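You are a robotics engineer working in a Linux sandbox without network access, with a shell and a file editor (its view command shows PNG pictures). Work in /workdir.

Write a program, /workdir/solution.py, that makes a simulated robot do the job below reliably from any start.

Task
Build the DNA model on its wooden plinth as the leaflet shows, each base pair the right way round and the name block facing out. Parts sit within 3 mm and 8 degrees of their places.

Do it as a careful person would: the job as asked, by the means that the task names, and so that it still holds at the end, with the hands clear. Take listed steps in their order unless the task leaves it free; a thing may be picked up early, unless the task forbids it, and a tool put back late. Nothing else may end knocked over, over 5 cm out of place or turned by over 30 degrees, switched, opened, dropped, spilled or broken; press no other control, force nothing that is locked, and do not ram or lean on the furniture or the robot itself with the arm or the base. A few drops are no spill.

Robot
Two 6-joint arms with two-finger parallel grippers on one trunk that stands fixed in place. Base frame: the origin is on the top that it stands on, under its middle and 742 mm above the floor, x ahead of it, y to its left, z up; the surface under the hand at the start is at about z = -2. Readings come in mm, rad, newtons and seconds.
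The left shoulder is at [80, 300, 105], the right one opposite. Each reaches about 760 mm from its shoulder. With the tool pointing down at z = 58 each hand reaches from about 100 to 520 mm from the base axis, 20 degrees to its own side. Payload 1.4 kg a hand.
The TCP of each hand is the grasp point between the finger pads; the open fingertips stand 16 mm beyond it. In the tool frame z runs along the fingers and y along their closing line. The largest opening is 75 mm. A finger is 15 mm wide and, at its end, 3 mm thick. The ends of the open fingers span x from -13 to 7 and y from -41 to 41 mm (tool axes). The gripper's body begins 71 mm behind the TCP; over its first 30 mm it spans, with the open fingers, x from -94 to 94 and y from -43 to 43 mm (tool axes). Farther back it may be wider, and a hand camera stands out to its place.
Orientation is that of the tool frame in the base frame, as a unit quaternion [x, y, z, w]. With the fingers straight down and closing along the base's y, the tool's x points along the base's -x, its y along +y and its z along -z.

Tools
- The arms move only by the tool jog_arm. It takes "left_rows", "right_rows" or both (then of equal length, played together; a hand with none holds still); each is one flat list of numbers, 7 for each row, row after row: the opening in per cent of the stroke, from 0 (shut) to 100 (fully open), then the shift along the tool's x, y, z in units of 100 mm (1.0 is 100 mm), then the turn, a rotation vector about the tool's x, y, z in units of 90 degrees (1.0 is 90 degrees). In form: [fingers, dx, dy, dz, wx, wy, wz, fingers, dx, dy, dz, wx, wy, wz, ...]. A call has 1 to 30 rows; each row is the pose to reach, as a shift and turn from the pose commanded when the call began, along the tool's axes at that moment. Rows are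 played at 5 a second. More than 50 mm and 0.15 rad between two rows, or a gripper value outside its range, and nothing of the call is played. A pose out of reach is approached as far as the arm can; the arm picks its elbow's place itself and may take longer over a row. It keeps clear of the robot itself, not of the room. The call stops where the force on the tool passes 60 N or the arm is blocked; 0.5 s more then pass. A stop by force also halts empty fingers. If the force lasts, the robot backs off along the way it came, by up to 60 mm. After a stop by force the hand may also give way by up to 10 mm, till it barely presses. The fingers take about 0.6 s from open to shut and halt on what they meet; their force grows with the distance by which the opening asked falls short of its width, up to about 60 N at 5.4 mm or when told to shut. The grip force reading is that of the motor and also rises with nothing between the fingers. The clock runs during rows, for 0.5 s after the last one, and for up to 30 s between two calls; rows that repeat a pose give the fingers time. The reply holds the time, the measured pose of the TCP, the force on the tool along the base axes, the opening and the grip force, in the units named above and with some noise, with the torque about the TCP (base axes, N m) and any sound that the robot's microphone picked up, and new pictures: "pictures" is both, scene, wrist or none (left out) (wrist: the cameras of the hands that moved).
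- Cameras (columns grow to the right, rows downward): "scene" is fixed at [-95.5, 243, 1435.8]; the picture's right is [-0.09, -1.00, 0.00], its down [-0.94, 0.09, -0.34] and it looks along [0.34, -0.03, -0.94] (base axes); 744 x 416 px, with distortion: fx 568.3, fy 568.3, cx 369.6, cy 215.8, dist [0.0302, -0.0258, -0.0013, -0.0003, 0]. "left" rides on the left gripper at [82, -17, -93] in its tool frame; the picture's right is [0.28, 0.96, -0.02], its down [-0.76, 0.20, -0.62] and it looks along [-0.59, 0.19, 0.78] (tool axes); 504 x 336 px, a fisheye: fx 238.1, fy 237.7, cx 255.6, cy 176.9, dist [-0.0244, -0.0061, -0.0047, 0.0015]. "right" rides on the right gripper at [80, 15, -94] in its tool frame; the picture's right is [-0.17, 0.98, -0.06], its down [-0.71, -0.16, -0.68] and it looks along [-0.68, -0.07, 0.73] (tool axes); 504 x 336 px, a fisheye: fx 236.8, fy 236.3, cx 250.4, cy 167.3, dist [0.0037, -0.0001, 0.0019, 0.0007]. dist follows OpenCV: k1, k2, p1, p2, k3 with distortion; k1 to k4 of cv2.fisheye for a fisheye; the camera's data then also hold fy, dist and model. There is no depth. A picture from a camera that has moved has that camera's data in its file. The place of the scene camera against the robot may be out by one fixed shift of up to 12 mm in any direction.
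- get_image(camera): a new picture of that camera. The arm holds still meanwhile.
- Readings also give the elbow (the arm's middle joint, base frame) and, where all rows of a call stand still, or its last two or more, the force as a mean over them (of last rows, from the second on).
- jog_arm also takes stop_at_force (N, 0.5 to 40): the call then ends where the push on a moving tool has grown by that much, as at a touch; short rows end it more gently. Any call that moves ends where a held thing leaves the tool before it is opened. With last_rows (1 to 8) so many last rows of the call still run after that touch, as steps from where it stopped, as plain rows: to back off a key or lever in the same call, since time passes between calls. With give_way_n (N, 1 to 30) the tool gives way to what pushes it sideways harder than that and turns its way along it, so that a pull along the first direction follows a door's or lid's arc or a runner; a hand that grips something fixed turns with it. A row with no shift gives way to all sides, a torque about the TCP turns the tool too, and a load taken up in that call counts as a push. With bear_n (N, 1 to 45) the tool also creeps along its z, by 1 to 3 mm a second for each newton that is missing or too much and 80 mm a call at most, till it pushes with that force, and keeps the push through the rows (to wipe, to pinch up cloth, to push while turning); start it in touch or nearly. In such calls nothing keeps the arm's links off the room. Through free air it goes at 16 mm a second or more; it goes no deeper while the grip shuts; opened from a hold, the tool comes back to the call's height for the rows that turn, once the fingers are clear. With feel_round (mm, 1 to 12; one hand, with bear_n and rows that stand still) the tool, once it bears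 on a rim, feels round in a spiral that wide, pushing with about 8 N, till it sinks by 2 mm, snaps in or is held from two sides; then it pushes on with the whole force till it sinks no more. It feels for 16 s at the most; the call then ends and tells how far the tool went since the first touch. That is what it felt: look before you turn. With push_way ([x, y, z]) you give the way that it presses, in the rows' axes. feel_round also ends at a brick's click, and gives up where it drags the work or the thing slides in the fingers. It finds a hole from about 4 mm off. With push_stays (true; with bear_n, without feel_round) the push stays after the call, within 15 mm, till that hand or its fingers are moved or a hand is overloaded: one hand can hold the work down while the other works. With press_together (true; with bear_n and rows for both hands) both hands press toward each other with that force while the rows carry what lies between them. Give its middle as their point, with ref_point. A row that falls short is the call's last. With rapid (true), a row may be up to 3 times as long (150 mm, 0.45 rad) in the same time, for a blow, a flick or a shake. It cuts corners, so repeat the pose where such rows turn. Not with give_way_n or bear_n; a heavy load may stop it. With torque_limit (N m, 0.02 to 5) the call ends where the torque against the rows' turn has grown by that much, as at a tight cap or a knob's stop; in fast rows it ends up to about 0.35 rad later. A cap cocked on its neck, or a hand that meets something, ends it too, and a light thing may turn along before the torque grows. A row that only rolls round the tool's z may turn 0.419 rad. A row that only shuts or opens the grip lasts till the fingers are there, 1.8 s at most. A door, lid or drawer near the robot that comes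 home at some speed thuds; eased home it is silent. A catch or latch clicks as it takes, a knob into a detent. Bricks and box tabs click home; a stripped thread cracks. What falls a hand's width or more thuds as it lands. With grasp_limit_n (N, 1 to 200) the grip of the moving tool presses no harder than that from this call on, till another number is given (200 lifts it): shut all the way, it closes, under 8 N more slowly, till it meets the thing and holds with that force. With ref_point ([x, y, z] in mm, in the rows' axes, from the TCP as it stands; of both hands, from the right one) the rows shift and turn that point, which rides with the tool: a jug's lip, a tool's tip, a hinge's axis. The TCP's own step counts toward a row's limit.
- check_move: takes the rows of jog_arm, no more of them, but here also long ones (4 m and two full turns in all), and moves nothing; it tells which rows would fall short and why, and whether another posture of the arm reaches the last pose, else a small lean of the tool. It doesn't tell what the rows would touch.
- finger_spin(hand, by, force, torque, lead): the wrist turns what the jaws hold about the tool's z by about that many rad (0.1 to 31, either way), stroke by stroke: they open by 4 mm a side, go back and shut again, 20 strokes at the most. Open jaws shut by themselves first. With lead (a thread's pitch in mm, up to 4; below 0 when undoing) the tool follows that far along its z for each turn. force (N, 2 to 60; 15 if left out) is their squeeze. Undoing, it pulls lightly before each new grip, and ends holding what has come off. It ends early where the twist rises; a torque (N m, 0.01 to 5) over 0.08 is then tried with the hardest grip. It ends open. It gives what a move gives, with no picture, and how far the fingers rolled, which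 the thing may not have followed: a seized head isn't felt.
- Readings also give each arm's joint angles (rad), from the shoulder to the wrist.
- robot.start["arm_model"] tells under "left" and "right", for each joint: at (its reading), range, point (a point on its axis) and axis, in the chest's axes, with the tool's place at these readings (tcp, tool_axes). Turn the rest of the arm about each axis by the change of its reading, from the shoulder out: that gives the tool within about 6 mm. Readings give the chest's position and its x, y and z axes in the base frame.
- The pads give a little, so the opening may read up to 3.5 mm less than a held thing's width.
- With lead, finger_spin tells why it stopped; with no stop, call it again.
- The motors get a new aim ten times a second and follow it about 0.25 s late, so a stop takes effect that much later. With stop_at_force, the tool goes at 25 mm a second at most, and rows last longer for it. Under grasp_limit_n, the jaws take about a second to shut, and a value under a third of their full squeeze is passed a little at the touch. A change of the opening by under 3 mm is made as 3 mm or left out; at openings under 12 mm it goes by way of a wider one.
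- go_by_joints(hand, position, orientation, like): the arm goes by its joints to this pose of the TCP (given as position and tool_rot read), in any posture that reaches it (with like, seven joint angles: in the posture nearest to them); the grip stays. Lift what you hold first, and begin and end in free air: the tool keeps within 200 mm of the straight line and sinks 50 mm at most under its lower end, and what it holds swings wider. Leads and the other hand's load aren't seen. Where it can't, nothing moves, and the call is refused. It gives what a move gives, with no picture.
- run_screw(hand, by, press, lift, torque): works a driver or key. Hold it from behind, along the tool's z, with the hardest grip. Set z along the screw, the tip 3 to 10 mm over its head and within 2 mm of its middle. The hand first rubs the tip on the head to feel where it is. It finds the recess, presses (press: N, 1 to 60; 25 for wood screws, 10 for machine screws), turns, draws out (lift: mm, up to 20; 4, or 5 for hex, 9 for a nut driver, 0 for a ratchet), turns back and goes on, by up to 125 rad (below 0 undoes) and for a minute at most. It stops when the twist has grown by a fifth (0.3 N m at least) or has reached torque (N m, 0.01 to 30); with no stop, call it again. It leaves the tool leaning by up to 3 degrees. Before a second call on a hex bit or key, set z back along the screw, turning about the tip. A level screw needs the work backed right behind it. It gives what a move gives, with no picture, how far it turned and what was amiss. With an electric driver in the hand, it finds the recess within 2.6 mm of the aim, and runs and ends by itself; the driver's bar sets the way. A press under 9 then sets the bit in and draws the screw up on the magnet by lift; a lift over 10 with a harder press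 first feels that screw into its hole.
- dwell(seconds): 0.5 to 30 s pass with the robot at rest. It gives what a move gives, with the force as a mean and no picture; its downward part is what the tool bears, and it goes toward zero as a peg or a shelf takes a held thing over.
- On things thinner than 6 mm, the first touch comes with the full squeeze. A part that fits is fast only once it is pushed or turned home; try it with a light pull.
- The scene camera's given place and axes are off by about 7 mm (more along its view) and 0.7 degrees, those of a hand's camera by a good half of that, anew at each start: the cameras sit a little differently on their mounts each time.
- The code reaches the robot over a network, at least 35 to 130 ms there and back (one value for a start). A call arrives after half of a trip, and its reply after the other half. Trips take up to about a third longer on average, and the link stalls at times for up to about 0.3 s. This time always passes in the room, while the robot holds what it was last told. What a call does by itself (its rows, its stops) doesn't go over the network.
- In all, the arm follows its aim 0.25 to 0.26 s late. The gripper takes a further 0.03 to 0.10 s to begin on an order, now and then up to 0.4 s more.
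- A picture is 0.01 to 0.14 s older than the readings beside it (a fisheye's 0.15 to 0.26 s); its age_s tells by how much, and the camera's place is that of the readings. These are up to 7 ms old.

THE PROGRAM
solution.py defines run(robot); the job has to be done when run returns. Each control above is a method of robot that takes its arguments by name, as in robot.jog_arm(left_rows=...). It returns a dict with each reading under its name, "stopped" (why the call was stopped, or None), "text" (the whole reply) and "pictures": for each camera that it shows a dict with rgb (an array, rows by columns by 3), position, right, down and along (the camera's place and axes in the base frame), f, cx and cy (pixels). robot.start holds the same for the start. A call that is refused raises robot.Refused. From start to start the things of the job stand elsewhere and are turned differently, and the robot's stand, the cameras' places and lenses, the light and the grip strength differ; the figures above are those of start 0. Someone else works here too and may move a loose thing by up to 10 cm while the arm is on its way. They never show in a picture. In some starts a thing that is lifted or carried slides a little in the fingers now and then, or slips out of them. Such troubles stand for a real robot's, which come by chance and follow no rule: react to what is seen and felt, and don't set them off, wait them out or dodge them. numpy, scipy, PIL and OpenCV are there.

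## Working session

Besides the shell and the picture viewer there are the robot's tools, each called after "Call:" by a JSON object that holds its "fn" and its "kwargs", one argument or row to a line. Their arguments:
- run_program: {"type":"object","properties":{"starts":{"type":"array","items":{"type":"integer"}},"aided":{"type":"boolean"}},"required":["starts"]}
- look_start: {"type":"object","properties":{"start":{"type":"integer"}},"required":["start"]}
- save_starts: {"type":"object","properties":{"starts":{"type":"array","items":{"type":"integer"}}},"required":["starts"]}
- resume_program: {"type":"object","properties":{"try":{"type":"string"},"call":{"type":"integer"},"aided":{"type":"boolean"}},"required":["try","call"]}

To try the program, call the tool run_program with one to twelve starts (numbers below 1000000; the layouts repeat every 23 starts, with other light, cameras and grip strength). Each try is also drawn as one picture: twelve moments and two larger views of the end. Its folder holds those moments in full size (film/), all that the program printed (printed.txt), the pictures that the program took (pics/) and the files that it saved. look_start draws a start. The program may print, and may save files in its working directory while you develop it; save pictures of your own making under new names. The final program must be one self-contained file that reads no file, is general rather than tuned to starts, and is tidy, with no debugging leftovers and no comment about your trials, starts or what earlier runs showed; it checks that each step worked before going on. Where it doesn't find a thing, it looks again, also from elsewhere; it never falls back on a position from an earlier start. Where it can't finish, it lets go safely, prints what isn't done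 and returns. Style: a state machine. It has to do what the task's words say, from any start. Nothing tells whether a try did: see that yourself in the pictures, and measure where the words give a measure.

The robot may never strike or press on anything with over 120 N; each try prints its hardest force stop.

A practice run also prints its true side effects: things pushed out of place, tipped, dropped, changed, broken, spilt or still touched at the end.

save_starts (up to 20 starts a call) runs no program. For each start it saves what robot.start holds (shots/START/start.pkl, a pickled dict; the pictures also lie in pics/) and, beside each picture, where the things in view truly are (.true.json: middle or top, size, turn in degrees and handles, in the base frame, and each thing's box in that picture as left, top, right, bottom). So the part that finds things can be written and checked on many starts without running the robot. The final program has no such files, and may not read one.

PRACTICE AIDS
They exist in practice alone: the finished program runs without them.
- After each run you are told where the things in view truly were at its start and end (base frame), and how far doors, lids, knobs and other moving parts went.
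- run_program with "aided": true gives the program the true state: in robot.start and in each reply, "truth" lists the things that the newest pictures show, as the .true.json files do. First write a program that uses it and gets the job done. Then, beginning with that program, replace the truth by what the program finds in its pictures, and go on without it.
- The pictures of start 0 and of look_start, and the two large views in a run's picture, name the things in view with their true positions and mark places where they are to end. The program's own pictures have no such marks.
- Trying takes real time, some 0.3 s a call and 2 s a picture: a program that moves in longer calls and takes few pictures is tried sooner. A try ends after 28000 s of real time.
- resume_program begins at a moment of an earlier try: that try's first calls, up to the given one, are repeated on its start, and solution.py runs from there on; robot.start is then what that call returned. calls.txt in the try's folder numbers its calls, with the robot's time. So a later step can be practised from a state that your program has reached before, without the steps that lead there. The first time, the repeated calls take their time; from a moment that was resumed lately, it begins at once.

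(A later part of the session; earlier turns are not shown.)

```bash
cd /workdir && cat src/h_world.py src/i_look.py
```

```text
# ---------------------------------------------------------------------------
# What is believed about the parts and about the arms' errors
# ---------------------------------------------------------------------------


def spread(mm, degrees):
    """Standard deviations of a twist."""
    return np.r_[np.broadcast_to(mm, 3), np.broadcast_to(degrees, 3) * DEG]


LYING_ANYWHERE = spread((30, 30, 0.1), (0.1, 0.1, 20))


class Belief:
    """One Kalman filter over all that is estimated; each member owns a slice of its state."""

    def __init__(self):
        self.covariance, self.members = np.zeros((0, 0)), []

    def add(self, member, deviations):
        count = len(self.covariance)
        member.slot = np.arange(count, count + len(deviations))
        self.covariance = np.pad(self.covariance, (0, len(deviations)))
        self.members.append(member)
        self.loosen(member, deviations)

    def remove(self, member):
        self.members.remove(member)
        self.covariance = np.delete(np.delete(self.covariance, member.slot, 0), member.slot, 1)
        for other in self.members:
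            other.slot = other.slot - len(member.slot) * (other.slot > member.slot[0])

    def loosen(self, member, deviations):
        self.covariance[member.slot, member.slot] += np.square(deviations)

    def widen(self, member, covariance):
        self.covariance[np.ix_(member.slot, member.slot)] += covariance

    def forget(self, member, deviations):
        self.covariance[member.slot] = self.covariance[:, member.slot] = 0.0
        self.loosen(member, deviations)

    def absorb(self, predict, measured, information, pull=0.0):
        """Takes in a measured pose; predict gives the expected one and its Jacobian."""
        done = np.zeros(len(self.covariance))
        for _ in range(3):
            expected, jacobian = predict()
            cross = self.covariance @ jacobian.T
            gain = cross @ np.linalg.inv(np.eye(6) + information @ jacobian @ cross)
            surprise = to_twist(inverse(expected) @ measured) + jacobian @ done
            step = gain @ (pull + information @ surprise) - done
            for member in self.members:
                member.correct(step[member.slot])
            done += step
        self.covariance -= gain @ information @ cross.T
        self.covariance = (self.covariance + self.covariance.T) / 2


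class Numbers:
    """Plain estimated numbers."""

    def __init__(self, belief, values, deviations):
        self.values = np.array(values, float)
        belief.add(self, deviations)

    def correct(self, step):
        self.values += step


class Frame:
    """An estimated pose relative to a parent frame."""

    def __init__(self, belief, parent, local, deviations):
        self.belief, self.parent, self.local = belief, parent, local
        self.slide = np.eye(4)
        belief.add(self, deviations)

    def correct(self, step):
        self.local = self.local @ from_twist(step)

    def pose(self):
        return (self.parent.pose() if self.parent else np.eye(4)) @ self.slide @ self.local

    def jacobian(self):
        """How the frame's twist, about the base's origin and axes, depends on the state."""
        jacobian = self.parent.jacobian() if self.parent else np.zeros((6, len(self.belief.covariance)))
        jacobian[:, self.slot] = adjoint(self.pose())
        return jacobian

    def located(self):
        """The pose, and how a twist about the frame's own axes depends on the state."""
        return self.pose(), adjoint(inverse(self.pose())) @ self.jacobian()

    def put(self, parent, local, deviations):
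        self.parent, self.local = parent, local
        self.belief.forget(self, deviations)


class Linkage(Numbers):
    """An arm's true end: its joints read with offsets, have backlash and sag under load."""

    def __init__(self, belief, kin):
        self.kin = kin
        self.foot = Frame(belief, None, shift(*kin.base), spread((12, 6, 5), (0.4, 1, 0.4)))
        offsets, sag = (0.4, 0.6, 0.6, 3, 2, 2), (0, 0.4, 0.3, 0.6, 0, 0)
        backlash = (0.15, 0.05, 0.05, 0.05, 0.05, 0.05)
        super().__init__(belief, np.zeros(18), np.array(offsets + backlash + sag) * DEG)
        self.read, self.heading = np.zeros(6), np.zeros(6)

    def _levers(self, read):
        points = self.kin.chain(read)[1][..., :2]
        reach = np.linalg.norm(points[..., 4:5, :] - points, axis=-1)
        return reach * (0, 1 / 400, 1 / 250, 1 / 74, 0, 0)

    def errors(self, read, heading=0.0):
        """What has to be added to the joints' readings."""
        offsets, backlash, sag = self.values.reshape(3, 6)
        return offsets + backlash * heading + sag * self._levers(read)

    def mounting(self):
        return self.foot.pose() @ shift(*-self.kin.base)

    def pose(self):
        return self.mounting() @ self.kin.tool(self.read + self.errors(self.read, self.heading))

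    def jacobian(self):
        by_joint = self.kin.jacobian(self.read + self.errors(self.read, self.heading), np.zeros(3))
        jacobian = self.foot.jacobian()
        by_joint = adjoint(self.mounting()) @ by_joint
        jacobian[:, self.slot] = np.hstack([by_joint, by_joint * self.heading,
                                            by_joint * self._levers(self.read)])
        return jacobian


class Hand:
    """Where an arm's jaws, fingers and camera truly are."""

    WOBBLE = spread(0.45, 0.13)

    def __init__(self, belief, arm, start_picture):
        self.belief, self.arm = belief, arm
        self.linkage = Linkage(belief, arm.kin)
        self.flange = Frame(belief, self.linkage, np.eye(4), spread(1.5, 0.7))
        self.jaws = Frame(belief, self.flange, np.eye(4), self.WOBBLE)
        mount = inverse(arm.tool) @ start_picture.read_pose
        self.camera = Frame(belief, self.jaws, mount, spread(4, 0.35))
        self.fingers = [Frame(belief, self.jaws, np.eye(4), spread(0.25, 0.25)) for _ in FINGERS]
        for finger, side in zip(self.fingers, FINGERS):
            finger.shape, finger.sightings = FINGERS[side], 0
        # Whatever the joints' errors, the TCP is read to some millimetres in front of the arm.
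        ahead = shift(*arm.kin.base) @ shift(340) @ DOWN
        self.linkage.read = arm.kin.solve(ahead)[0]
        belief.absorb(self.flange.located, ahead, np.diag(spread(3, 90) ** -2))
        self.rest = self.overview(np.sign(arm.kin.base[1]) * 50, 170, 160, 4)
        self.bound_for, self.troubles, self.white = arm.tool, [], np.full(3, 170.0)
        self.follow()

    def overview(self, bearing, radius, height, lean):
        """A posture that holds the hand high over the table; the angles are in degrees."""
        kin = self.arm.kin
        T = shift(*kin.base[:2]) @ turn(z=bearing * DEG) @ shift(radius, 0, height) @ turn(y=-lean * DEG)
        return kin.solve(T @ DOWN)[0].clip(kin.low + 0.04, kin.high - 0.04)

    def follow(self):
        """Takes over the arm's latest readings."""
        self.linkage.read, self.linkage.heading = self.arm.read, self.arm.lag / Arm.STICKING
        self.jaws.put(self.flange, np.eye(4), self.WOBBLE)
        for finger, side in zip(self.fingers, FINGERS):
            finger.slide = shift(y=side * self.arm.gap / 2)

    def posture_for(self, T):
        """The readings at which the jaws have these poses, and the slack to the arm's limits."""
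        kin = self.arm.kin
        true, short = kin.solve(inverse(self.linkage.mounting()) @ T @ inverse(self.flange.local))
        read = true - self.linkage.errors(true - self.linkage.errors(true))
        return read, np.minimum(kin.slack(read), read[..., 2] - 0.15 - short / 100)

    def reach(self, places, grips):
        """Postures for gripping things at these places, and how far they must lean to be in reach."""
        places, grips = (T[..., None, :, :] for T in np.broadcast_arrays(places, grips))
        leans = np.r_[-10:-4:2, -4:6:0.5, 6:26:2] * DEG
        swing = about(2, self.arm.kin.solve(places @ grips)[0][..., 0])
        R = swing @ about(1, -leans) @ swing.swapaxes(-1, -2) @ places[..., :3, :3]
        postures, slack = self.posture_for(poses(R, places[..., :3, 3]) @ grips)
        best = (np.minimum(slack, 0.04) - 0.2 * np.abs(leans)).argmax(-1)[..., None]
        in_reach = np.take_along_axis(slack, best, -1)[..., 0] >= 0.03
        return (np.take_along_axis(postures, best[..., None], -2)[..., 0, :],
                np.where(in_reach, np.abs(leans[best[..., 0]]), np.inf))

    def bad_luck(self, jaws):
        """For poses of the jaws: about how often things have gone wrong on the way to such a pose."""
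        return sum(np.exp(-(((jaws - T) / (0.7, 0.7, 0.7, 40)) ** 2).sum((-2, -1))) for T in self.troubles)

    def chain(self, read):
        """The jaws' poses and the joints' places and axes at these readings."""
        T, points, axes = self.arm.kin.chain(read + self.linkage.errors(read))
        mounting = self.linkage.mounting()
        return mounting @ T @ self.flange.local, apply(mounting, points), axes


class Part(Frame):
    """One piece of the kit."""

    def __init__(self, belief, kind, parent, local):
        super().__init__(belief, parent, local, LYING_ANYWHERE)
        self.kind, self.shape, self.sightings, self.relays = kind, kind.shape, 0, 0
        self.built_in, self.turn_known = False, kind.symmetry == kind.fit_symmetry


class World:
    """The table, the parts found so far and the hands."""

    def __init__(self, arms, start):
        self.belief = Belief()
        self.scale = Numbers(self.belief, [1.0], [0.05])
        self.table = Frame(self.belief, None, shift(z=-4), spread((0, 0, 5), 0))
        self.hands = [Hand(self.belief, arm, Picture(start["pictures"][arm.side])) for arm in arms]
        self.parts, self.leaflet, self.handled = [], None, None
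        self.on_table = [(0.0, 0.0)]
        cells = np.mgrid[30:720:30, -840:841:30].reshape(2, -1).T
        self.cells = cells[self.is_open(cells)]
        self.curiosity = np.ones(len(self.cells))

    @property
    def size(self):
        return self.scale.values[0]

    @property
    def floor(self):
        return self.table.local[2, 3]

    @property
    def plinth(self):
        return next(iter(self.loose(PLINTH)), None)

    def loose(self, kind):
        return [part for part in self.parts if part.kind is kind and not part.built_in]

    def other(self, hand):
        return self.hands[1 - self.hands.index(hand)]

    def load_of(self, hand):
        return next((part for part in self.parts if part.parent is hand.jaws), None)

    def top_of(self, part, above=0.0):
        return shift(*apply(part.pose(), UP * (part.shape.high[2] * self.size + above)))

    def leeway(self, part, mm, degrees):
        """The covariance of a slide of this size, in the ways that the part is free to go."""
        shifts, turns = np.ones(3), np.ones(3)
        if part.parent is self.table:
            shifts[2] = turns[:2] = 0.02
        elif part.parent is not self.plinth:
            shifts[1] = turns[::2] = 0.2
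        axes = adjoint(inverse(pose(part.local)))
        return axes * spread(mm * shifts, degrees * turns) ** 2 @ axes.T

    def jolt(self, strength):
        """Allows for the plinth having slid, and the parts on it having shifted in their play."""
        self.belief.loosen(self.plinth, strength * spread((0.4, 0.4, 0), (0, 0, 0.3)))
        for part in self.parts:
            if part.built_in:
                self.belief.loosen(part, strength * spread((1, 1, 0.1), (0.3, 0.3, 1)) * part.local[2, 3] / 300)

    def is_open(self, places):
        """Whether a part could lie at these places (x, y): near an arm, but not in its foot."""
        reach = cdist(places, [hand.arm.kin.base[:2] for hand in self.hands]).min(1)
        return (reach > 85) & (reach < 720) & (np.linalg.norm(places, axis=1) > 80)

    def is_table(self, places):
        """Whether these places (x, y) lie between things that have been seen on the table."""
        edges = ConvexHull(self.on_table).equations
        return (places @ edges[:, :2].T + edges[:, 2]).max(1) < -10

    def add(self, kind, T):
        local = shift(*T[:2, 3]) @ turn(z=yaw_of(T))
        self.on_table += list(apply(local, kind.shape.beads(40)[:, :3])[:, :2])
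        if kind is PLINTH and self.plinth:
            self.plinth.put(self.table, local, LYING_ANYWHERE)
            return self.plinth
        self.parts.append(Part(self.belief, kind, self.table, local))
        return self.parts[-1]

    def lose(self, part):
        """Forgets a part that is not where it was; it is most likely near there."""
        self.curiosity += 5 * np.exp(-((self.cells - part.pose()[:2, 3]) ** 2).sum(1) / 130 ** 2)
        self.parts.remove(part)
        self.belief.remove(part)
        if part is self.handled:
            self.handled = None


# ---------------------------------------------------------------------------
# Bringing the belief up to date with a picture
# ---------------------------------------------------------------------------


class Look:
    """Fits what is known to one picture, finds what is new in it and drops what has gone."""

    FARTHEST = 520.0

    def __init__(self, world, hand, data):
        self.world, self.hand, self.belief = world, hand, world.belief
        self.picture = Picture(data)
        hand.white = self.picture.balance(hand.camera.pose(), hand.white)
        self.masks = self.picture.colour_masks()
        self.fits, self.misfits = {}, {}
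        for finger in hand.fingers:
            if finger.sightings < 8 and hand.arm.gap > 30:
                self.track(finger)
        self.track_parts(3.0)
        if self.is_bewildered():
            self.belief.loosen(hand.jaws, 5 * hand.WOBBLE)
            self.track_parts(12.0)
        for kind in KINDS:
            for guess in self.guesses(kind):
                self.discover(kind, guess)
        self.track_parts(8.0)
        for part in [part for part in self.misfits if part in world.parts and self.is_gone(part)]:
            world.lose(part)
        self.read, self.seen_scene = hand.arm.read, self.scene()[1]

    def camera(self):
        """Where the picture was taken from, by all that is known now."""
        return self.hand.chain(self.read)[0] @ self.hand.camera.local

    def sample(self, places):
        """How well each of a grid of places is seen past the known bodies, and its colour."""
        grid = np.indices(self.picture.size // 4).T * 4 + 2
        hidden = trace(self.seen_scene, self.picture.rays(grid.reshape(-1, 2)))[1] >= 0
        free = self.picture.inside(grid) & ~hidden.reshape(grid.shape[:2])
        free = cv2.erode(free.astype(np.float32), np.ones((3, 3), np.uint8))
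        seen = apply(inverse(self.camera()), places).astype(np.float32)
        pixels = self.picture.pixels(seen).astype(np.float32)
        weight = cv2.remap(free, pixels / 4 - 0.5, None, cv2.INTER_NEAREST)
        return weight * np.minimum(1.0, 400 / np.linalg.norm(seen, axis=-1)) ** 2, self.picture.sample(pixels)

    def size_of(self, body):
        return 1.0 if body in self.hand.fingers else self.world.size

    def scene(self):
        """The bodies that may show, and their entries for tracing."""
        back = inverse(self.hand.camera.pose())
        bodies = self.hand.fingers + self.world.parts
        return bodies, [(body.shape, back @ body.pose(), self.size_of(body)) for body in bodies]

    def expect(self, body, size, local=np.eye(4)):
        """The pose in the camera at which a model of that size covers the body, and its Jacobian."""
        place = body.pose() @ local
        T = inverse(self.hand.camera.pose()) @ place
        jacobian = adjoint(inverse(place)) @ (body.jacobian() - self.hand.camera.jacobian())
        if body not in self.hand.fingers:
            T[:3, 3] *= size / self.world.size
            jacobian[:3] *= size / self.world.size
            jacobian[:3, self.world.scale.slot[0]] = -T[:3, 3] @ T[:3, :3] / self.world.size
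        return T, jacobian

    def doubt(self, body, local=np.eye(4)):
        T, jacobian = self.expect(body, self.size_of(body), local)
        return T, jacobian @ self.belief.covariance @ jacobian.T

    def blur(self, T, covariance):
        """By how many pixels a body's expected place in the picture may be off."""
        sight = unit(T[:3, 3] @ T[:3, :3])
        across = np.trace(covariance[:3, :3]) - sight @ covariance[:3, :3] @ sight
        mm = np.sqrt(across / 2 + 600 * np.trace(covariance[3:, 3:]))
        return mm * self.picture.focal[0] / np.linalg.norm(T[:3, 3])

    def take(self, body, fit):
        self.belief.absorb(lambda: self.expect(body, fit.size), fit.pose, fit.information, fit.pull)
        self.fits[body] = fit
        body.sightings += 1

    def track(self, body):
        T, covariance = self.doubt(body)
        bodies, scene = self.scene()
        setting = self.picture, scene, bodies.index(body), self.hand.camera.pose()[2, :3]
        fit = Fit(*setting, covariance, hunt=self.blur(T, covariance) > 2.0)
        least = 0.45 if body.shape is BLOCK.shape else 0.58
        if body is self.world.handled:
            leeway = self.world.leeway(body, 3, 5)
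            slid = Fit(*setting, covariance + leeway, hunt=True)
            if slid.quality > max(fit.quality + 0.08, least):
                DEBUG("slid", body.kind.name, fit.quality, slid.quality, to_twist(inverse(T) @ slid.pose))
                self.belief.widen(body, leeway)
                fit, covariance = slid, covariance + leeway
        drift = to_twist(inverse(T) @ fit.pose)
        if fit.quality >= least and drift @ np.linalg.solve(covariance, drift) < 40:
            self.take(body, fit)
        else:
            self.misfits[body] = fit

    def track_parts(self, most_blur):
        eye = self.hand.camera.pose()[:3, 3]
        for part in sorted(self.world.parts, key=lambda p: np.linalg.norm(p.pose()[:3, 3] - eye)):
            T, covariance = self.doubt(part)
            if (part not in self.fits and part.parent is not self.world.other(self.hand).jaws
                    and np.linalg.norm(T[:3, 3]) < self.FARTHEST
                    and self.picture.inside(self.picture.pixels(T[:3, 3]), -20)
                    and (part is self.world.handled or self.blur(T, covariance) < most_blur)):
                self.track(part)

    def evidence(self, part):
        """How much of the picture speaks for the part being where it is believed, less what speaks against."""
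        fit = self.fits.get(part) or self.misfits.get(part)
        return (fit.quality - 0.45) * fit.count if fit else 0.0

    def is_bewildered(self):
        """Whether so little fits that it is the hand which is not where it is believed to be."""
        fitting, unfitting = (sum(fit.count for body, fit in fits.items() if body.parent is not self.hand.jaws)
                              for fits in (self.fits, self.misfits))
        return unfitting > 100 + 2 * fitting

    def backdrop(self, kind):
        """The scene's entries that can be relied on while looking for a part of this kind."""
        def is_sure(body):
            if kind is PLINTH and body.parent is self.world.plinth:
                body = body.parent
            return body in self.fits or body.parent is not self.world.table

        return [entry for body, entry in zip(*self.scene()) if is_sure(body)]

    def shown(self, part, points):
        """The pixels of points of a part, and whether the part should show there."""
        bodies, scene = self.scene()
        seen = apply(scene[bodies.index(part)][1], points * self.world.size)
        pixels = self.picture.pixels(seen)
        return pixels, self.picture.inside(pixels) & (trace(scene, unit(seen))[1] == bodies.index(part))

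    def is_gone(self, part):
        """Whether bare table shows where a loose part should be."""
        if part in self.fits or part.parent is not self.world.table or part.kind is PLINTH:
            return False
        if part.kind is BLOCK:
            return self.misfits[part].count > 110 and self.misfits[part].quality < 0.3
        pixels, shown = self.shown(part, part.shape.spots)
        column, row = pixels[shown].round().astype(int).T
        return shown.mean() > 0.5 and self.masks[TABLE][row, column].mean() > 0.65

    def agreement(self, shape, poses_in_camera):
        """For each pose, the share of the shape's spots that the picture shows in their colour."""
        seen = shape.spots * self.world.size @ poses_in_camera[:, :3, :3].transpose(0, 2, 1)
        pixels = self.picture.pixels(seen + poses_in_camera[:, None, :3, 3])
        column, row = pixels.round().astype(int).clip(0, self.picture.size - 1).transpose(2, 0, 1)
        shares = [self.masks[material][row, column][:, shape.spot_materials == material].mean(1)
                  for material in np.unique(shape.spot_materials)]
        return np.mean(shares, axis=0)

    def guesses(self, kind):
        """For each patch of colour that no known body explains, poses of a part that would."""
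        for material, anchor, least_area, most_area in kind.patches:
            mask = cv2.morphologyEx(self.masks[material].astype(np.uint8), cv2.MORPH_OPEN,
                                    np.ones((3, 3), np.uint8))
            count, numbers, stats, middles = cv2.connectedComponentsWithStats(mask)
            for number in 1 + np.argsort(-stats[1:, cv2.CC_STAT_AREA]):
                camera, size = self.hand.camera.pose(), self.world.size
                ray = camera[:3, :3] @ self.picture.rays(middles[number])
                far = (self.world.floor + anchor[2] * size - camera[2, 3]) / ray[2]
                area = stats[number, cv2.CC_STAT_AREA] * (far / self.picture.focal[0]) ** 2
                if not (0 < far < self.FARTHEST and ray[2] < -0.3 and least_area < area < most_area
                        and self.world.is_open([(camera[:3, 3] + far * ray)[:2]])[0]):
                    continue
                pixels = np.argwhere(numbers == number)[:, ::-1]
                rays = self.picture.rays(pixels[::1 + len(pixels) // 40])
                if np.mean(trace(self.backdrop(kind), rays)[1] >= 0) > 0.4:
                    continue
                turns = about(2, np.arange(0, 360, 4) * DEG)
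                options = poses(turns, camera[:3, 3] + far * ray - turns @ anchor * size)
                shares = self.agreement(kind.shape, inverse(camera) @ options)
                if shares.max() > 0.4:
                    yield options[sum(np.roll(shares, k) for k in range(-2, 3)).argmax()]

    def fit_new(self, kind, guess, mm, degrees):
        T, covariance = self.doubt(self.world.table, inverse(self.world.table.pose()) @ guess)
        sight = unit(T[:3, 3] @ T[:3, :3])
        loose = np.diag(spread((mm, mm, 0.3), (0.2, 0.2, degrees)) ** 2)
        loose[3:5, 3:5] += covariance[3:5, 3:5]
        loose[:3, :3] += np.outer(sight, sight) * covariance[2, 2] / sight[2] ** 2
        riders = [part for part in self.world.parts if kind is PLINTH and part.parent is self.world.plinth]
        scene = self.backdrop(kind) + [(part.shape, T @ part.local, self.world.size) for part in riders]
        return Fit(self.picture, scene + [(kind.shape, T, self.world.size)], len(scene),
                   self.hand.camera.pose()[2, :3], loose, hunt=True)

    def fit_plinth(self, guess):
        """Finds the square slab, then its quarter turn; None where the picture does not tell that."""
        for leeway in ((14, 8), (1, 1)):
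            fits = [self.fit_new(PLINTH, guess @ turn(z=k * np.pi / 2), *leeway) for k in range(4)]
            slab = self.hand.camera.pose() @ max(fits, key=lambda fit: fit.quality).pose
            guess = shift(*slab[:3, 3]) @ turn(z=yaw_of(slab))
        merits = np.array([(fit.quality - 0.6) * fit.count for fit in fits])
        fits = [fit for fit, merit in zip(fits, merits) if merit > merits.max() - 20]
        if self.world.plinth:
            believed = self.doubt(self.world.plinth)[0]
            return min(fits, key=lambda fit: abs(yaw_of(inverse(believed) @ fit.pose)))
        return fits[0] if len(fits) == 1 else None

    def discover(self, kind, guess):
        fit = self.fit_plinth(guess) if kind is PLINTH else self.fit_new(kind, guess, 3, 0.1 if kind is CAP else 4)
        if not fit or fit.quality < 0.8 or fit.count < (120 if kind is PLINTH else 20):
            return
        options = []
        for part in self.world.loose(kind):
            T, jacobian = self.expect(part, fit.size)
            yaw = yaw_of(inverse(T) @ fit.pose)
            turned = fit.turned(wrap(yaw, kind.symmetry) - yaw)
            drift = to_twist(inverse(T) @ turned.pose)
            covariance = jacobian @ self.belief.covariance @ jacobian.T + turned.covariance
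            options.append((drift @ np.linalg.solve(covariance, drift), np.linalg.norm(drift[:3]),
                            part, turned))
        if options and min(options, key=lambda o: o[0])[0] < 40:
            _, _, part, turned = min(options, key=lambda o: o[0])
            if part not in self.fits:
                self.take(part, turned)
            return
        for _, distance, part, _ in options:
            if distance < 25:
                if part in self.fits:
                    return
                if kind is not PLINTH:
                    self.world.lose(part)
        self.take(self.world.add(kind, self.hand.camera.pose() @ fit.pose), fit)
```

```bash
cd /workdir && for s in 51 61; do echo == $s; grep -E "MOVE|Setback|TEXT|STOPPED|REFUSED|LOSE|ADD" runs/019_start$s/trace.txt | cut -c1-150 | awk 'length>0' | tail -60; done; for s in 54 62 63 64; do echo == $s; grep -B3 -A1 Setback runs/019_start$s/trace.txt | cut -c1-170; done
```

```text
== 51
Setback: there is no clear way for the right arm
[91] t=176 MOVE right rung [  55. -165.   -6.] -> rung 3 w 9.4 lean 5
  TEXT 92 right hand would fall short: row 10, 11 (row 10: the arm would meet the robot's body; short by 13.0 mm and 0.087 rad; no clear posture reach
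Setback: there is no clear way for the right arm
[94] t=180 MOVE right rung [225.  81.  -6.] -> rung 3 w 15.1 lean -5
[106] t=203 MOVE right G-C pair [ 326. -343.   -6.] -> base pair 3 w 20.4 lean 0
[120] t=233 MOVE right rung [ 100. -640.   -6.] -> rung 4 w 9.5 lean 0
  TEXT 121 right hand would fall short: row 14 (row 14: joint 6 at its end (1 is at the shoulder); short by 30.0 mm and 4.73 rad; another posture of t
[132] t=260 MOVE right G-C pair [ 375. -493.   -6.] -> base pair 4 w 20.4 lean -5
[146] t=286 MOVE right rung [134. 184.  -6.] -> rung 5 w 9.5 lean -20
[158] t=311 MOVE right G-C pair [ 205. -338.   -6.] -> [ 380. -420.] w 20.4 lean 15
[168] t=333 MOVE right G-C pair [ 380. -419.   -6.] -> base pair 5 w 20.4 lean -5
  TEXT 169 right hand would fall short: row 13 (row 13: joint 6 at its end (1 is at the shoulder); short by 16.0 mm and 2.601 rad; another posture of 
[181] t=361 MOVE right rung [509. -46.  -6.] -> rung 6 w 9.4 lean -30
[193] t=387 MOVE right A-T pair [ 217. -541.   -6.] -> base pair 6 w 20.4 lean -5
[207] t=414 MOVE right rung [499. 115.  -6.] -> rung 7 w 15.1 lean -40
[219] t=439 MOVE right A-T pair [ 435. -326.   -6.] -> [260.   0.] w 20.4 lean 0
[229] t=460 MOVE left A-T pair [261.   0.  -6.] -> base pair 7 w 20.4 lean -40
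[247] t=497 MOVE left rung [392. 242.  -6.] -> rung 8 w 9.5 lean -45
[260] t=526 MOVE right A-T pair [ 220. -477.   -6.] -> [200. -20.] w 20.4 lean 0
[272] t=554 MOVE left A-T pair [200. -20.  -6.] -> base pair 8 w 20.4 lean -40
Setback: base pair 8 does not sit right
[290] t=594 MOVE left A-T pair [ 226. -231.  169.] -> base pair 8 w 20.4 lean -45
[306] t=619 MOVE right rung [  55. -165.   -6.] -> rung 9 w 9.5 lean -25
  TEXT 309 right hand would fall short: row 16, 17 (row 16: the arm would meet the robot's body; short by 5.0 mm and 0.0 rad; no clear posture reaches
Setback: there is no clear way for the right arm
[311] t=629 MOVE right rung [  55. -165.   -6.] -> rung 9 w 9.5 lean 40
  TEXT 312 right hand would fall short: row 12, 13, 14, 15, 16 (row 12: joint 4 at its end (1 is at the shoulder); short by 28.0 mm and 4.555 rad; no 
  TEXT 314 right hand out of reach, approached as far as the arm can: row 3 (row 3: the arm would meet the robot's body; short by 9.0 mm and 0.052 rad
Setback: the arm was stopped: a row fell short
[316] t=641 MOVE right rung [  55. -165.   -6.] -> rung 9 w 9.5 lean -25
  TEXT 318 right hand would fall short: row 5, 6, 7, 8, 9, 10, 11, 12, 13, 14, 15 (row 5: the arm would meet the robot's body; short by 4.0 mm and 0.1
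Setback: there is no clear way for the right arm
[320] t=645 MOVE left rung [  55. -165.   -6.] -> [220. -20.] w 9.5 lean 5
  TEXT 321 right hand would fall short: row 17 (row 17: joint 6 at its end (1 is at the shoulder); short by 11.0 mm and 4.468 rad; another posture of 
  TEXT 327 left hand out of reach, approached as far as the arm can: row 1 (row 1: the arm would meet the robot's body; short by 6.0 mm and 0.017 rad)
Setback: the arm was stopped: a row fell short
[329] t=666 MOVE right rung [  55. -165.   -6.] -> rung 9 w 9.5 lean 40
  TEXT 333 right hand would fall short: row 12, 13, 14, 15, 16 (row 12: joint 4 at its end (1 is at the shoulder); short by 23.0 mm and 4.398 rad; no 
  TEXT 336 right hand out of reach, approached as far as the arm can: row 6 (row 6: the arm would meet the robot's body; short by 6.0 mm and 0.0 rad)
Setback: the arm was stopped: a row fell short
[338] t=686 MOVE right rung [  55. -165.   -6.] -> rung 9 w 9.5 lean -20
  TEXT 340 right hand would fall short: row 6, 7, 8, 9, 10, 11, 12, 13, 14, 15, 16 (row 6: the arm would meet the robot's body; short by 3.0 mm and 0.
Setback: there is no clear way for the right arm
[342] t=690 MOVE right rung [  55. -165.   -6.] -> [140.  20.] w 9.5 lean 0
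  TEXT 343 right hand would fall short: row 6, 7 (row 6: the arm would meet the robot's body; short by 5.0 mm and 0.07 rad; no clear posture reaches t
Setback: there is no clear way for the right arm
[345] t=694 MOVE right rung [  55. -165.   -6.] -> rung 9 w 9.5 lean 40
  TEXT 346 right hand would fall short: row 7 (row 7: the arm would meet the robot's body; short by 10.0 mm and 0.0 rad; no clear posture reaches the 
Setback: there is no clear way for the right arm
[348] t=698 MOVE right rung [  55. -165.   -6.] -> [140.  20.] w 9.5 lean 10
  TEXT 349 right hand would fall short: row 6, 7, 8, 9, 10, 11, 12, 13, 14 (row 6: the arm would meet the robot's body; short by 13.0 mm and 0.279 rad
Setback: there is no clear way for the right arm
[351] t=702 MOVE right rung [  55. -165.   -6.] -> rung 9 w 9.5 lean -25
  TEXT 352 right hand would fall short: row 12, 13, 14 (row 12: the arm would meet the robot's body; short by 5.0 mm and 0.122 rad; no clear posture r
Setback: there is no clear way for the right arm
[354] t=705 MOVE right rung [  54. -165.   -6.] -> [140.  20.] w 9.5 lean 0
  TEXT 355 right hand would fall short: row 14, 15 (row 14: the arm would meet the robot's body; short by 6.0 mm and 0.017 rad; no clear posture reach
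Setback: there is no clear way for the right arm
  TEXT 358 right hand would fall short: row 17 (row 17: joint 4 at its end (1 is at the shoulder); short by 13.0 mm and 5.096 rad; another posture of 
== 61
[10] t=26 MOVE right name block [ 386. -199.   -9.] -> [280. -60.] w 15.3 lean 0
[20] t=46 MOVE left name block [279. -60.  -9.] -> name block w 15.3 lean -5
[34] t=72 MOVE left rung [390. 144.  -9.] -> rung 1 w 15.3 lean 0
[47] t=97 MOVE left A-T pair [235.  22.  -9.] -> base pair 1 w 20.7 lean 0
[62] t=123 MOVE left rung [280. 380.  -9.] -> rung 2 w 9.6 lean 0
[74] t=147 MOVE left A-T pair [ 207. -104.   -9.] -> base pair 2 w 20.7 lean -5
[87] t=172 MOVE left rung [413. 337.  -9.] -> rung 3 w 9.6 lean 0
[99] t=199 MOVE left G-C pair [382.  33.  -9.] -> base pair 3 w 20.7 lean -10
[114] t=225 MOVE left rung [ 97. 442.  -9.] -> rung 4 w 9.6 lean 0
[126] t=249 MOVE right G-C pair [ 367. -125.   -9.] -> base pair 4 w 20.7 lean 20
[145] t=289 MOVE left rung [184. 586.  -9.] -> rung 5 w 15.3 lean 0
  TEXT 146 right hand would fall short: row 15 (row 15: the arm would meet the robot's body; short by 19.0 mm and 4.067 rad; another posture of the ar
Setback: there is no clear way for the right arm
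[148] t=294 MOVE left rung [184. 586.  -9.] -> rung 5 w 15.3 lean 0
  TEXT 149 right hand would fall short: row 15 (row 15: the arm would meet the robot's body; short by 19.0 mm and 4.067 rad; another posture of the ar
Setback: there is no clear way for the right arm
[151] t=298 MOVE left rung [184. 586.  -9.] -> rung 5 w 15.3 lean 0
  TEXT 152 right hand would fall short: row 15 (row 15: the arm would meet the robot's body; short by 19.0 mm and 4.084 rad; another posture of the ar
Setback: there is no clear way for the right arm
[154] t=302 MOVE left rung [184. 586.  -9.] -> rung 5 w 15.3 lean 0
  TEXT 155 right hand would fall short: row 15 (row 15: the arm would meet the robot's body; short by 19.0 mm and 4.084 rad; another posture of the ar
Setback: there is no clear way for the right arm
[157] t=306 MOVE left rung [184. 586.  -9.] -> rung 5 w 15.3 lean 0
  TEXT 158 right hand would fall short: row 15 (row 15: the arm would meet the robot's body; short by 19.0 mm and 4.084 rad; another posture of the ar
Setback: there is no clear way for the right arm
[160] t=310 MOVE left rung [184. 586.  -9.] -> rung 5 w 15.3 lean 0
  TEXT 161 right hand would fall short: row 15 (row 15: the arm would meet the robot's body; short by 19.0 mm and 4.084 rad; another posture of the ar
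Setback: there is no clear way for the right arm
[163] t=314 MOVE left rung [184. 586.  -9.] -> rung 5 w 15.3 lean 0
  TEXT 164 right hand would fall short: row 15 (row 15: the arm would meet the robot's body; short by 19.0 mm and 4.084 rad; another posture of the ar
Setback: there is no clear way for the right arm
[166] t=318 MOVE left rung [184. 586.  -9.] -> rung 5 w 15.3 lean 0
  TEXT 167 right hand would fall short: row 15 (row 15: the arm would meet the robot's body; short by 19.0 mm and 4.084 rad; another posture of the ar
Setback: there is no clear way for the right arm
[169] t=322 MOVE left rung [184. 586.  -9.] -> rung 5 w 15.3 lean 0
  TEXT 170 right hand would fall short: row 15 (row 15: the arm would meet the robot's body; short by 19.0 mm and 4.084 rad; another posture of the ar
Setback: there is no clear way for the right arm
[172] t=326 MOVE left rung [184. 586.  -9.] -> rung 5 w 15.3 lean 0
  TEXT 173 right hand would fall short: row 15 (row 15: the arm would meet the robot's body; short by 19.0 mm and 4.084 rad; another posture of the ar
Setback: there is no clear way for the right arm
[175] t=331 MOVE left rung [184. 586.  -9.] -> rung 5 w 15.3 lean 0
  TEXT 176 right hand would fall short: row 15 (row 15: the arm would meet the robot's body; short by 19.0 mm and 4.084 rad; another posture of the ar
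Setback: there is no clear way for the right arm
  TEXT 181 right hand would fall short: row 15 (row 15: the arm would meet the robot's body; short by 19.0 mm and 4.084 rad; another posture of the ar
== 54
  [20] direct cost 2.41 ideal 0.55 
[20] t=42 MOVE left name block [160.   0.  -6.] -> name block w 15.4 lean 0
  TEXT 23 left hand would fall short: row 4, 5, 6, 7, 8, 9, 10, 11, 12, 13, 14, 15 (row 4: the arm would meet the robot's body; short by 5.0 mm and 0.035 rad; another pos
Setback: there is no clear way for the left arm
  [25] direct cost 7.34 ideal 0.55 
--
  [309] approach [-0.19 -0.8  36.12] F [-6.3 -1.8 -0.7] q 1.00/69 -!
  [310] approach [-0.93  0.28 -1.43] F [ 2.2  0.5 -0.1] q 0.82/74 -!
  TEXT 316 left hand would fall short: row 15 (row 15: the arm would meet the robot's body; short by 28.0 mm and 5.515 rad; another posture of the arm reaches the last po
Setback: there is no clear way for the left arm
  [322] relay cost 1.46 direct inf ideal 0.37 
== 62
[101] t=206 MOVE left G-C pair [401. 300.  -3.] -> base pair 3 w 23.1 lean 0
  [103] ADD G-C pair [442. 351.  -3.] 0.03 
  [103] LOSE G-C pair [401. 300.  -3.] 36 
Setback: the G-C pair is not where it was
  [105] direct cost 2.86 ideal 1.08 
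--
[279] t=579 MOVE right rung [ 316. -251.   -3.] -> rung 9 w 17.1 lean -45
  [283] approach [-4.11 -1.9  31.14] F [-0.3 -1.6 -1. ] q 0.87/335 -!
  [284] approach [-0.36  0.07  0.36] F [-0.3  0.3 -0.1] q 0.90/309 -!
Setback: the rung and its place do not show as they should
  [298] direct cost 1.88 ideal 0.37 
== 63
[252] t=525 MOVE left A-T pair [259. -20.  -6.] -> base pair 8 w 22.1 lean -15
  [256] ADD A-T pair [190. -46.  -6.] 0.02 
  [256] LOSE A-T pair [259. -20.  -6.] 52 
Setback: the A-T pair is not where it was
  [258] LOSE A-T pair [190. -46.  -6.] 1 
== 64
  [303] approach [-1.56 -0.43 -0.54] F [-0.1  0.   0.1] q 0.82/76 -!
  [310] slot -34.00 0.99 
  TEXT 314 right hand out of reach, approached as far as the arm can: row 11 (row 11: the arm would meet the robot's body; short by 7.0 mm and 0.017 rad)
Setback: the arm was stopped: a row fell short
  [321] direct cost 1.71 ideal 0.52 
```

```bash
cd /workdir && cat dev/probe_body.py; sed -n '/^\[320\]/,/^\[329\]/p' runs/019_start51/trace.txt | cut -c1-250; sed -n '/^\[272\]/,/^\[306\]/p' runs/019_start51/trace.txt | cut -c1-170;  sed -n '/^\[279\]/,/^\[298\]/p' runs/019_start62/trace.txt | cut -c1-170; sed -n '/^\[252\]/,/^\[27[0-9]\]/p' runs/019_start63/trace.txt | cut -c1-170; cat src/f_kinematics.py
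```

```text
def _choose(self):
    W=self.world; out=[]; rng=np.random.default_rng(1)
    part=min(W.loose(RUNG),key=lambda p:p.pose()[0,3]); h=W.hands[1]
    self.body.travel(h,h.overview(40,200,130,0),22)
    def check(q,tag):
        try: t=self.robot.check_move(right_rows=h.arm.rows([(q,22)]))['text']
        except self.robot.Refused as e: t='REF '+str(e)
        b=arm_beads(h,q,hand_beads(h,22,40)); out.append((tag,q,t,b))
    Q,leans=h.reach(part.pose(),grips_of(RUNG,W.size)); C=self.planner.pick_costs(h,part)
    for r,l in np.argwhere(leans<0.1): check(Q[r,l],(r,l,C[r,l]))
    b,r,z,le,si,ro=rng.uniform((0.3,90,10,-0.6,-0.5,-1.9),(2.2,330,150,0.8,0.5,1.9),(4000,6)).T
    R=about(2,b)@about(1,-le)@about(0,si)@about(2,ro)@DOWN[:3,:3]
    Q,s=h.posture_for(poses(R,np.c_[h.arm.kin.base[:2]+np.c_[r*np.cos(b),r*np.sin(b)],z])); Q=Q[s>0.06]
    room=Room(W,h); room.things=[t for t in room.things if t[0] in(MAST,ARM_FOOT)]
    g=room.clearance(arm_beads(h,Q,hand_beads(h,22,40))[:,3:],60)
    for q in Q[(g>-15)&(g<45)][:260]: check(q,None)
    pickle.dump(out,open('probe.pkl','wb'))
Builder.choose=_choose
[320] t=645 MOVE left rung [  55. -165.   -6.] -> [220. -20.] w 9.5 lean 5
  TEXT 321 right hand would fall short: row 17 (row 17: joint 6 at its end (1 is at the shoulder); short by 11.0 mm and 4.468 rad; another posture of the arm reaches the last pose)
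  [325] approach [ 6.    0.7  34.72] F [-1.1  5.2 -1.9] q 0.96/225 0.85/144
  [326] approach [-1.26  5.4   1.53] F [0.6 0.4 1.3] q 0.97/220 0.93/93
  TEXT 327 left hand out of reach, approached as far as the arm can: row 1 (row 1: the arm would meet the robot's body; short by 6.0 mm and 0.017 rad)
Setback: the arm was stopped: a row fell short
  [329] direct cost 12.00 ideal 0.47 
[329] t=666 MOVE right rung [  55. -165.   -6.] -> rung 9 w 9.5 lean 40
[272] t=554 MOVE left A-T pair [200. -20.  -6.] -> base pair 8 w 20.4 lean -40
  [276] approach [ 0.95  4.16 33.58] F [-0.6  0.6 -0.9] q 1.00/155 0.00/0!
  [277] approach [-0.82 -0.32 -0.35] F [ 0.7 -0.1  0.9] q 0.78/137 0.00/0!
  [282] align [ 0.19 -0.15 19.17] [ 3.28  4.39 -0.  ] F [-0.2  4.8 -2.6] q 0.84/121 0.82/131
  [284] insert 4.28 [-0.49 -0.43  6.4 ] [1.89 3.13 0.08] F [ 0.2  1.5 -0.4] q 0.84/121 0.82/131
  [285] insert -0.60 [-1.17 -1.47  1.33] [1.55 2.72 0.15] F [ 0.2  4.6 -2.4] q 0.84/121 0.82/131
  [286] insert -3.00 [-0.37  0.26  0.82] [ 1.43  2.73 -0.03] F [-0.5 -0.8  1.5] q 0.74/55 0.89/68
  [288] slid A-T pair 0.58 0.68 [-4.64 -1.7   0.68] [ 0.02  1.72 -0.69] 
  [288] released [-3.65 -1.23 -0.77] [-0.45  1.37 -0.58] [1.09 3.68] F [ 0.8 -4.5  1.2] q 0.68/107 0.91/103
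Setback: base pair 8 does not sit right
  [290] direct cost 16.32 ideal 8.96 
[290] t=594 MOVE left A-T pair [ 226. -231.  169.] -> base pair 8 w 20.4 lean -45
  [292] approach [ 1.97  0.54 39.8 ] F [-0.4  3.1 -2.1] q 0.94/86 0.88/100
  [293] slid A-T pair 0.62 0.83 [-0.06 -0.26  0.79] [-0.39 -0.1  -0.09] 
  [293] approach [ 0.19  1.2  -3.74] F [ 0.2 -1.6  1.1] q 0.83/38 0.95/89
  [294] approach [-0.17  0.38  0.62] F [-0.8  1.1 -1.5] q 0.69/46 0.95/78
  [299] align [ 0.05 -1.05 19.95] [-0.03  0.42 -0.09] F [-0.5  1.8 -0.9] q 0.89/106 0.86/141
  [300] align [-0.6   0.16 14.38] [-0.2   0.21 -0.  ] F [ 0.6 -1.  -0.1] q 0.84/105 0.93/112
  [302] insert 6.35 [ 0.77 -0.18  5.24] [ 0.14 -0.06 -0.22] F [ 0.   1.5 -1.3] q 0.84/105 0.93/112
  [303] insert -1.76 [-0.2  -0.89  0.55] [ 0.37  0.15 -0.09] F [ 0.8 -5.3  2.4] q 0.84/105 0.93/112
  [304] insert -3.00 [-0.43 -0.26  0.25] [ 0.47  0.31 -0.42] F [ 0.4 -2.3  0.9] q 0.67/44 0.87/69
  [306] released [-0.56 -0.29  0.08] [ 0.19  0.51 -0.21] [-0.37  0.39] F [-0.7  0.9 -1.6] q 0.85/99 0.90/93
  [306] direct cost 4.08 ideal 0.47 
[306] t=619 MOVE right rung [  55. -165.   -6.] -> rung 9 w 9.5 lean -25
[279] t=579 MOVE right rung [ 316. -251.   -3.] -> rung 9 w 17.1 lean -45
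  [283] approach [-4.11 -1.9  31.14] F [-0.3 -1.6 -1. ] q 0.87/335 -!
  [284] approach [-0.36  0.07  0.36] F [-0.3  0.3 -0.1] q 0.90/309 -!
Setback: the rung and its place do not show as they should
  [298] direct cost 1.88 ideal 0.37 
[298] t=615 MOVE left rung [160.  21.  -3.] -> rung 9 w 10.7 lean -20
[252] t=525 MOVE left A-T pair [259. -20.  -6.] -> base pair 8 w 22.1 lean -15
  [256] ADD A-T pair [190. -46.  -6.] 0.02 
  [256] LOSE A-T pair [259. -20.  -6.] 52 
Setback: the A-T pair is not where it was
  [258] LOSE A-T pair [190. -46.  -6.] 1 
  [258] ADD A-T pair [180. -50.  -6.] 0.01 
  [258] direct cost 3.44 ideal 1.20 
[258] t=540 MOVE left A-T pair [180. -50.  -6.] -> base pair 8 w 22.1 lean -15
  [260] approach [ 0.72  2.04 37.15] F [0.  0.4 0.1] q 0.89/176 -!
  [261] approach [-1.26  0.75 -0.84] F [-0.3  0.5  3.9] q 0.83/209 -!
  [266] align [-0.29 -0.98 18.9 ] [ 0.12  0.02 -0.1 ] F [ 0.5 -0.5 -0.2] q 0.92/167 0.77/95
  [267] align [ 0.74 -0.6  18.29] [ 0.08 -0.31 -0.09] F [1.  0.4 0.2] q 0.88/171 0.80/96
  [269] insert 6.73 [-0.64  0.15 13.  ] [0.21 1.49 0.11] F [0.5 0.4 4.5] q 0.88/171 0.80/96
  [271] insert 1.63 [-0.4   1.05  2.03] [-0.27  0.18 -0.13] F [ 0.  -0.8 -0.3] q 0.84/153 0.73/93
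  [272] insert -3.00 [-1.06  0.4  -0.62] [-0.16  0.75 -0.13] F [ 0.  -0.2  0.7] q 0.80/107 0.67/110
  [274] released [-0.15  0.04  0.19] [-0.04  0.32 -0.36] [ 0.34 -0.33] F [-1.4  0.8 -1.9] q 0.91/142 0.88/140
  [274] direct cost 5.08 ideal 0.72 
[274] t=572 MOVE left rung [ 313. -249.   -6.] -> rung 9 w 10.2 lean -35
# ---------------------------------------------------------------------------
# The arms' kinematics
# ---------------------------------------------------------------------------


def about(axis, angles):
    """Rotation matrices about the x, y or z axis (0, 1 or 2), one for each angle."""
    R = np.zeros(np.shape(angles) + (3, 3))
    a, b = (axis + 1) % 3, (axis + 2) % 3
    R[..., axis, axis] = 1.0
    R[..., a, a] = R[..., b, b] = np.cos(angles)
    R[..., b, a], R[..., a, b] = np.sin(angles), -np.sin(angles)
    return R


def poses(R, p):
    T = np.zeros(np.broadcast_shapes(R.shape[:-2], np.shape(p)[:-1]) + (4, 4))
    T[..., :3, :3], T[..., :3, 3], T[..., 3, 3] = R, p, 1.0
    return T


class Kinematics:
    """One arm, with the joints swing, shoulder, elbow, wrist, side and roll.

    All methods take a single posture or pose as well as an array of them.
    """

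    AXES = (2, 1, 1, 1, 0, 2)

    def __init__(self, start, side):
        model, moving = start["arm_model"][side], [0, 1, 3, 4, 5, 6]
        chest = np.round(start["chest position"])
        point, axis = np.array(model["point"])[moving] + chest, np.array(model["axis"])[moving]
        u, _, vt = np.linalg.svd(np.transpose(model["tool_axes"]))
        tool = pose(u @ vt, model["tcp"] + chest)
        centre = point[5] + axis[5] * ((point[4] - point[5]) @ axis[5])
        lengths = np.linalg.norm(np.diff([*point[1:4], centre], axis=0), axis=1)
        self.base = np.r_[point[0, :2], point[1, 2]]
        self.links = np.array([(np.linalg.norm(point[1] - self.base), 0, 0), *np.outer(lengths, UP),
                               (0, 0, 0), -apply(inverse(tool), centre)])
        posture = self.solve(tool)[0]
        sense = np.sign((self.chain(posture)[2] * axis).sum(1))
        travel = np.array(model["range"])[moving] - np.array(model["at"])[moving, None]
        self.low, self.high = np.sort(posture[:, None] + sense[:, None] * travel).T

    def chain(self, q):
        """The tool's pose, a point on each joint's axis, and the axes."""
        R, p, points, axes = np.eye(3), self.base + np.zeros(q.shape[:-1] + (3,)), [], []
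        for joint, axis in enumerate(self.AXES):
            R = R @ about(axis, q[..., joint])
            points.append(p)
            axes.append(R[..., axis])
            p = p + R @ self.links[joint]
        return poses(R, p), np.stack(points, -2), np.stack(axes, -2)

    def tool(self, q):
        return self.chain(q)[0]

    def jacobian(self, q, point):
        """How a point that rides with the tool shifts and turns with each joint."""
        _, points, axes = self.chain(q)
        return np.vstack([np.cross(axes, point - points).T, axes.T])

    def solve(self, T):
        """The posture for a pose of the tool, and by how many mm the arm is too short for it."""
        centre = T[..., :3, 3] - T[..., :3, :3] @ self.links[5] - self.base
        swing = np.arctan2(centre[..., 1], centre[..., 0])
        M = about(2, -swing) @ T[..., :3, :3]
        pitch = np.arctan2(M[..., 0, 2], M[..., 2, 2]) % (2 * np.pi)
        side, roll = -np.arcsin(M[..., 1, 2].clip(-1, 1)), np.arctan2(M[..., 1, 0], M[..., 1, 1])
        upper, fore, wrist = self.links[1:4, 2]
        out = np.hypot(centre[..., 0], centre[..., 1]) - self.links[0, 0] - wrist * np.sin(pitch)
        up = centre[..., 2] - wrist * np.cos(pitch)
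        span = np.hypot(out, up)
        elbow = np.arccos(((span ** 2 - upper ** 2 - fore ** 2) / (2 * upper * fore)).clip(-1, 1))
        shoulder = np.arctan2(out, up) - np.arctan2(fore * np.sin(elbow), upper + fore * np.cos(elbow))
        q = np.stack([swing, shoulder, elbow, pitch - shoulder - elbow, side, roll], -1)
        return q, np.maximum(span - upper - fore, 0.0)

    def slack(self, q):
        """The angle that is left to the nearest joint limit."""
        return np.minimum(q - self.low, self.high - q).min(-1)
```

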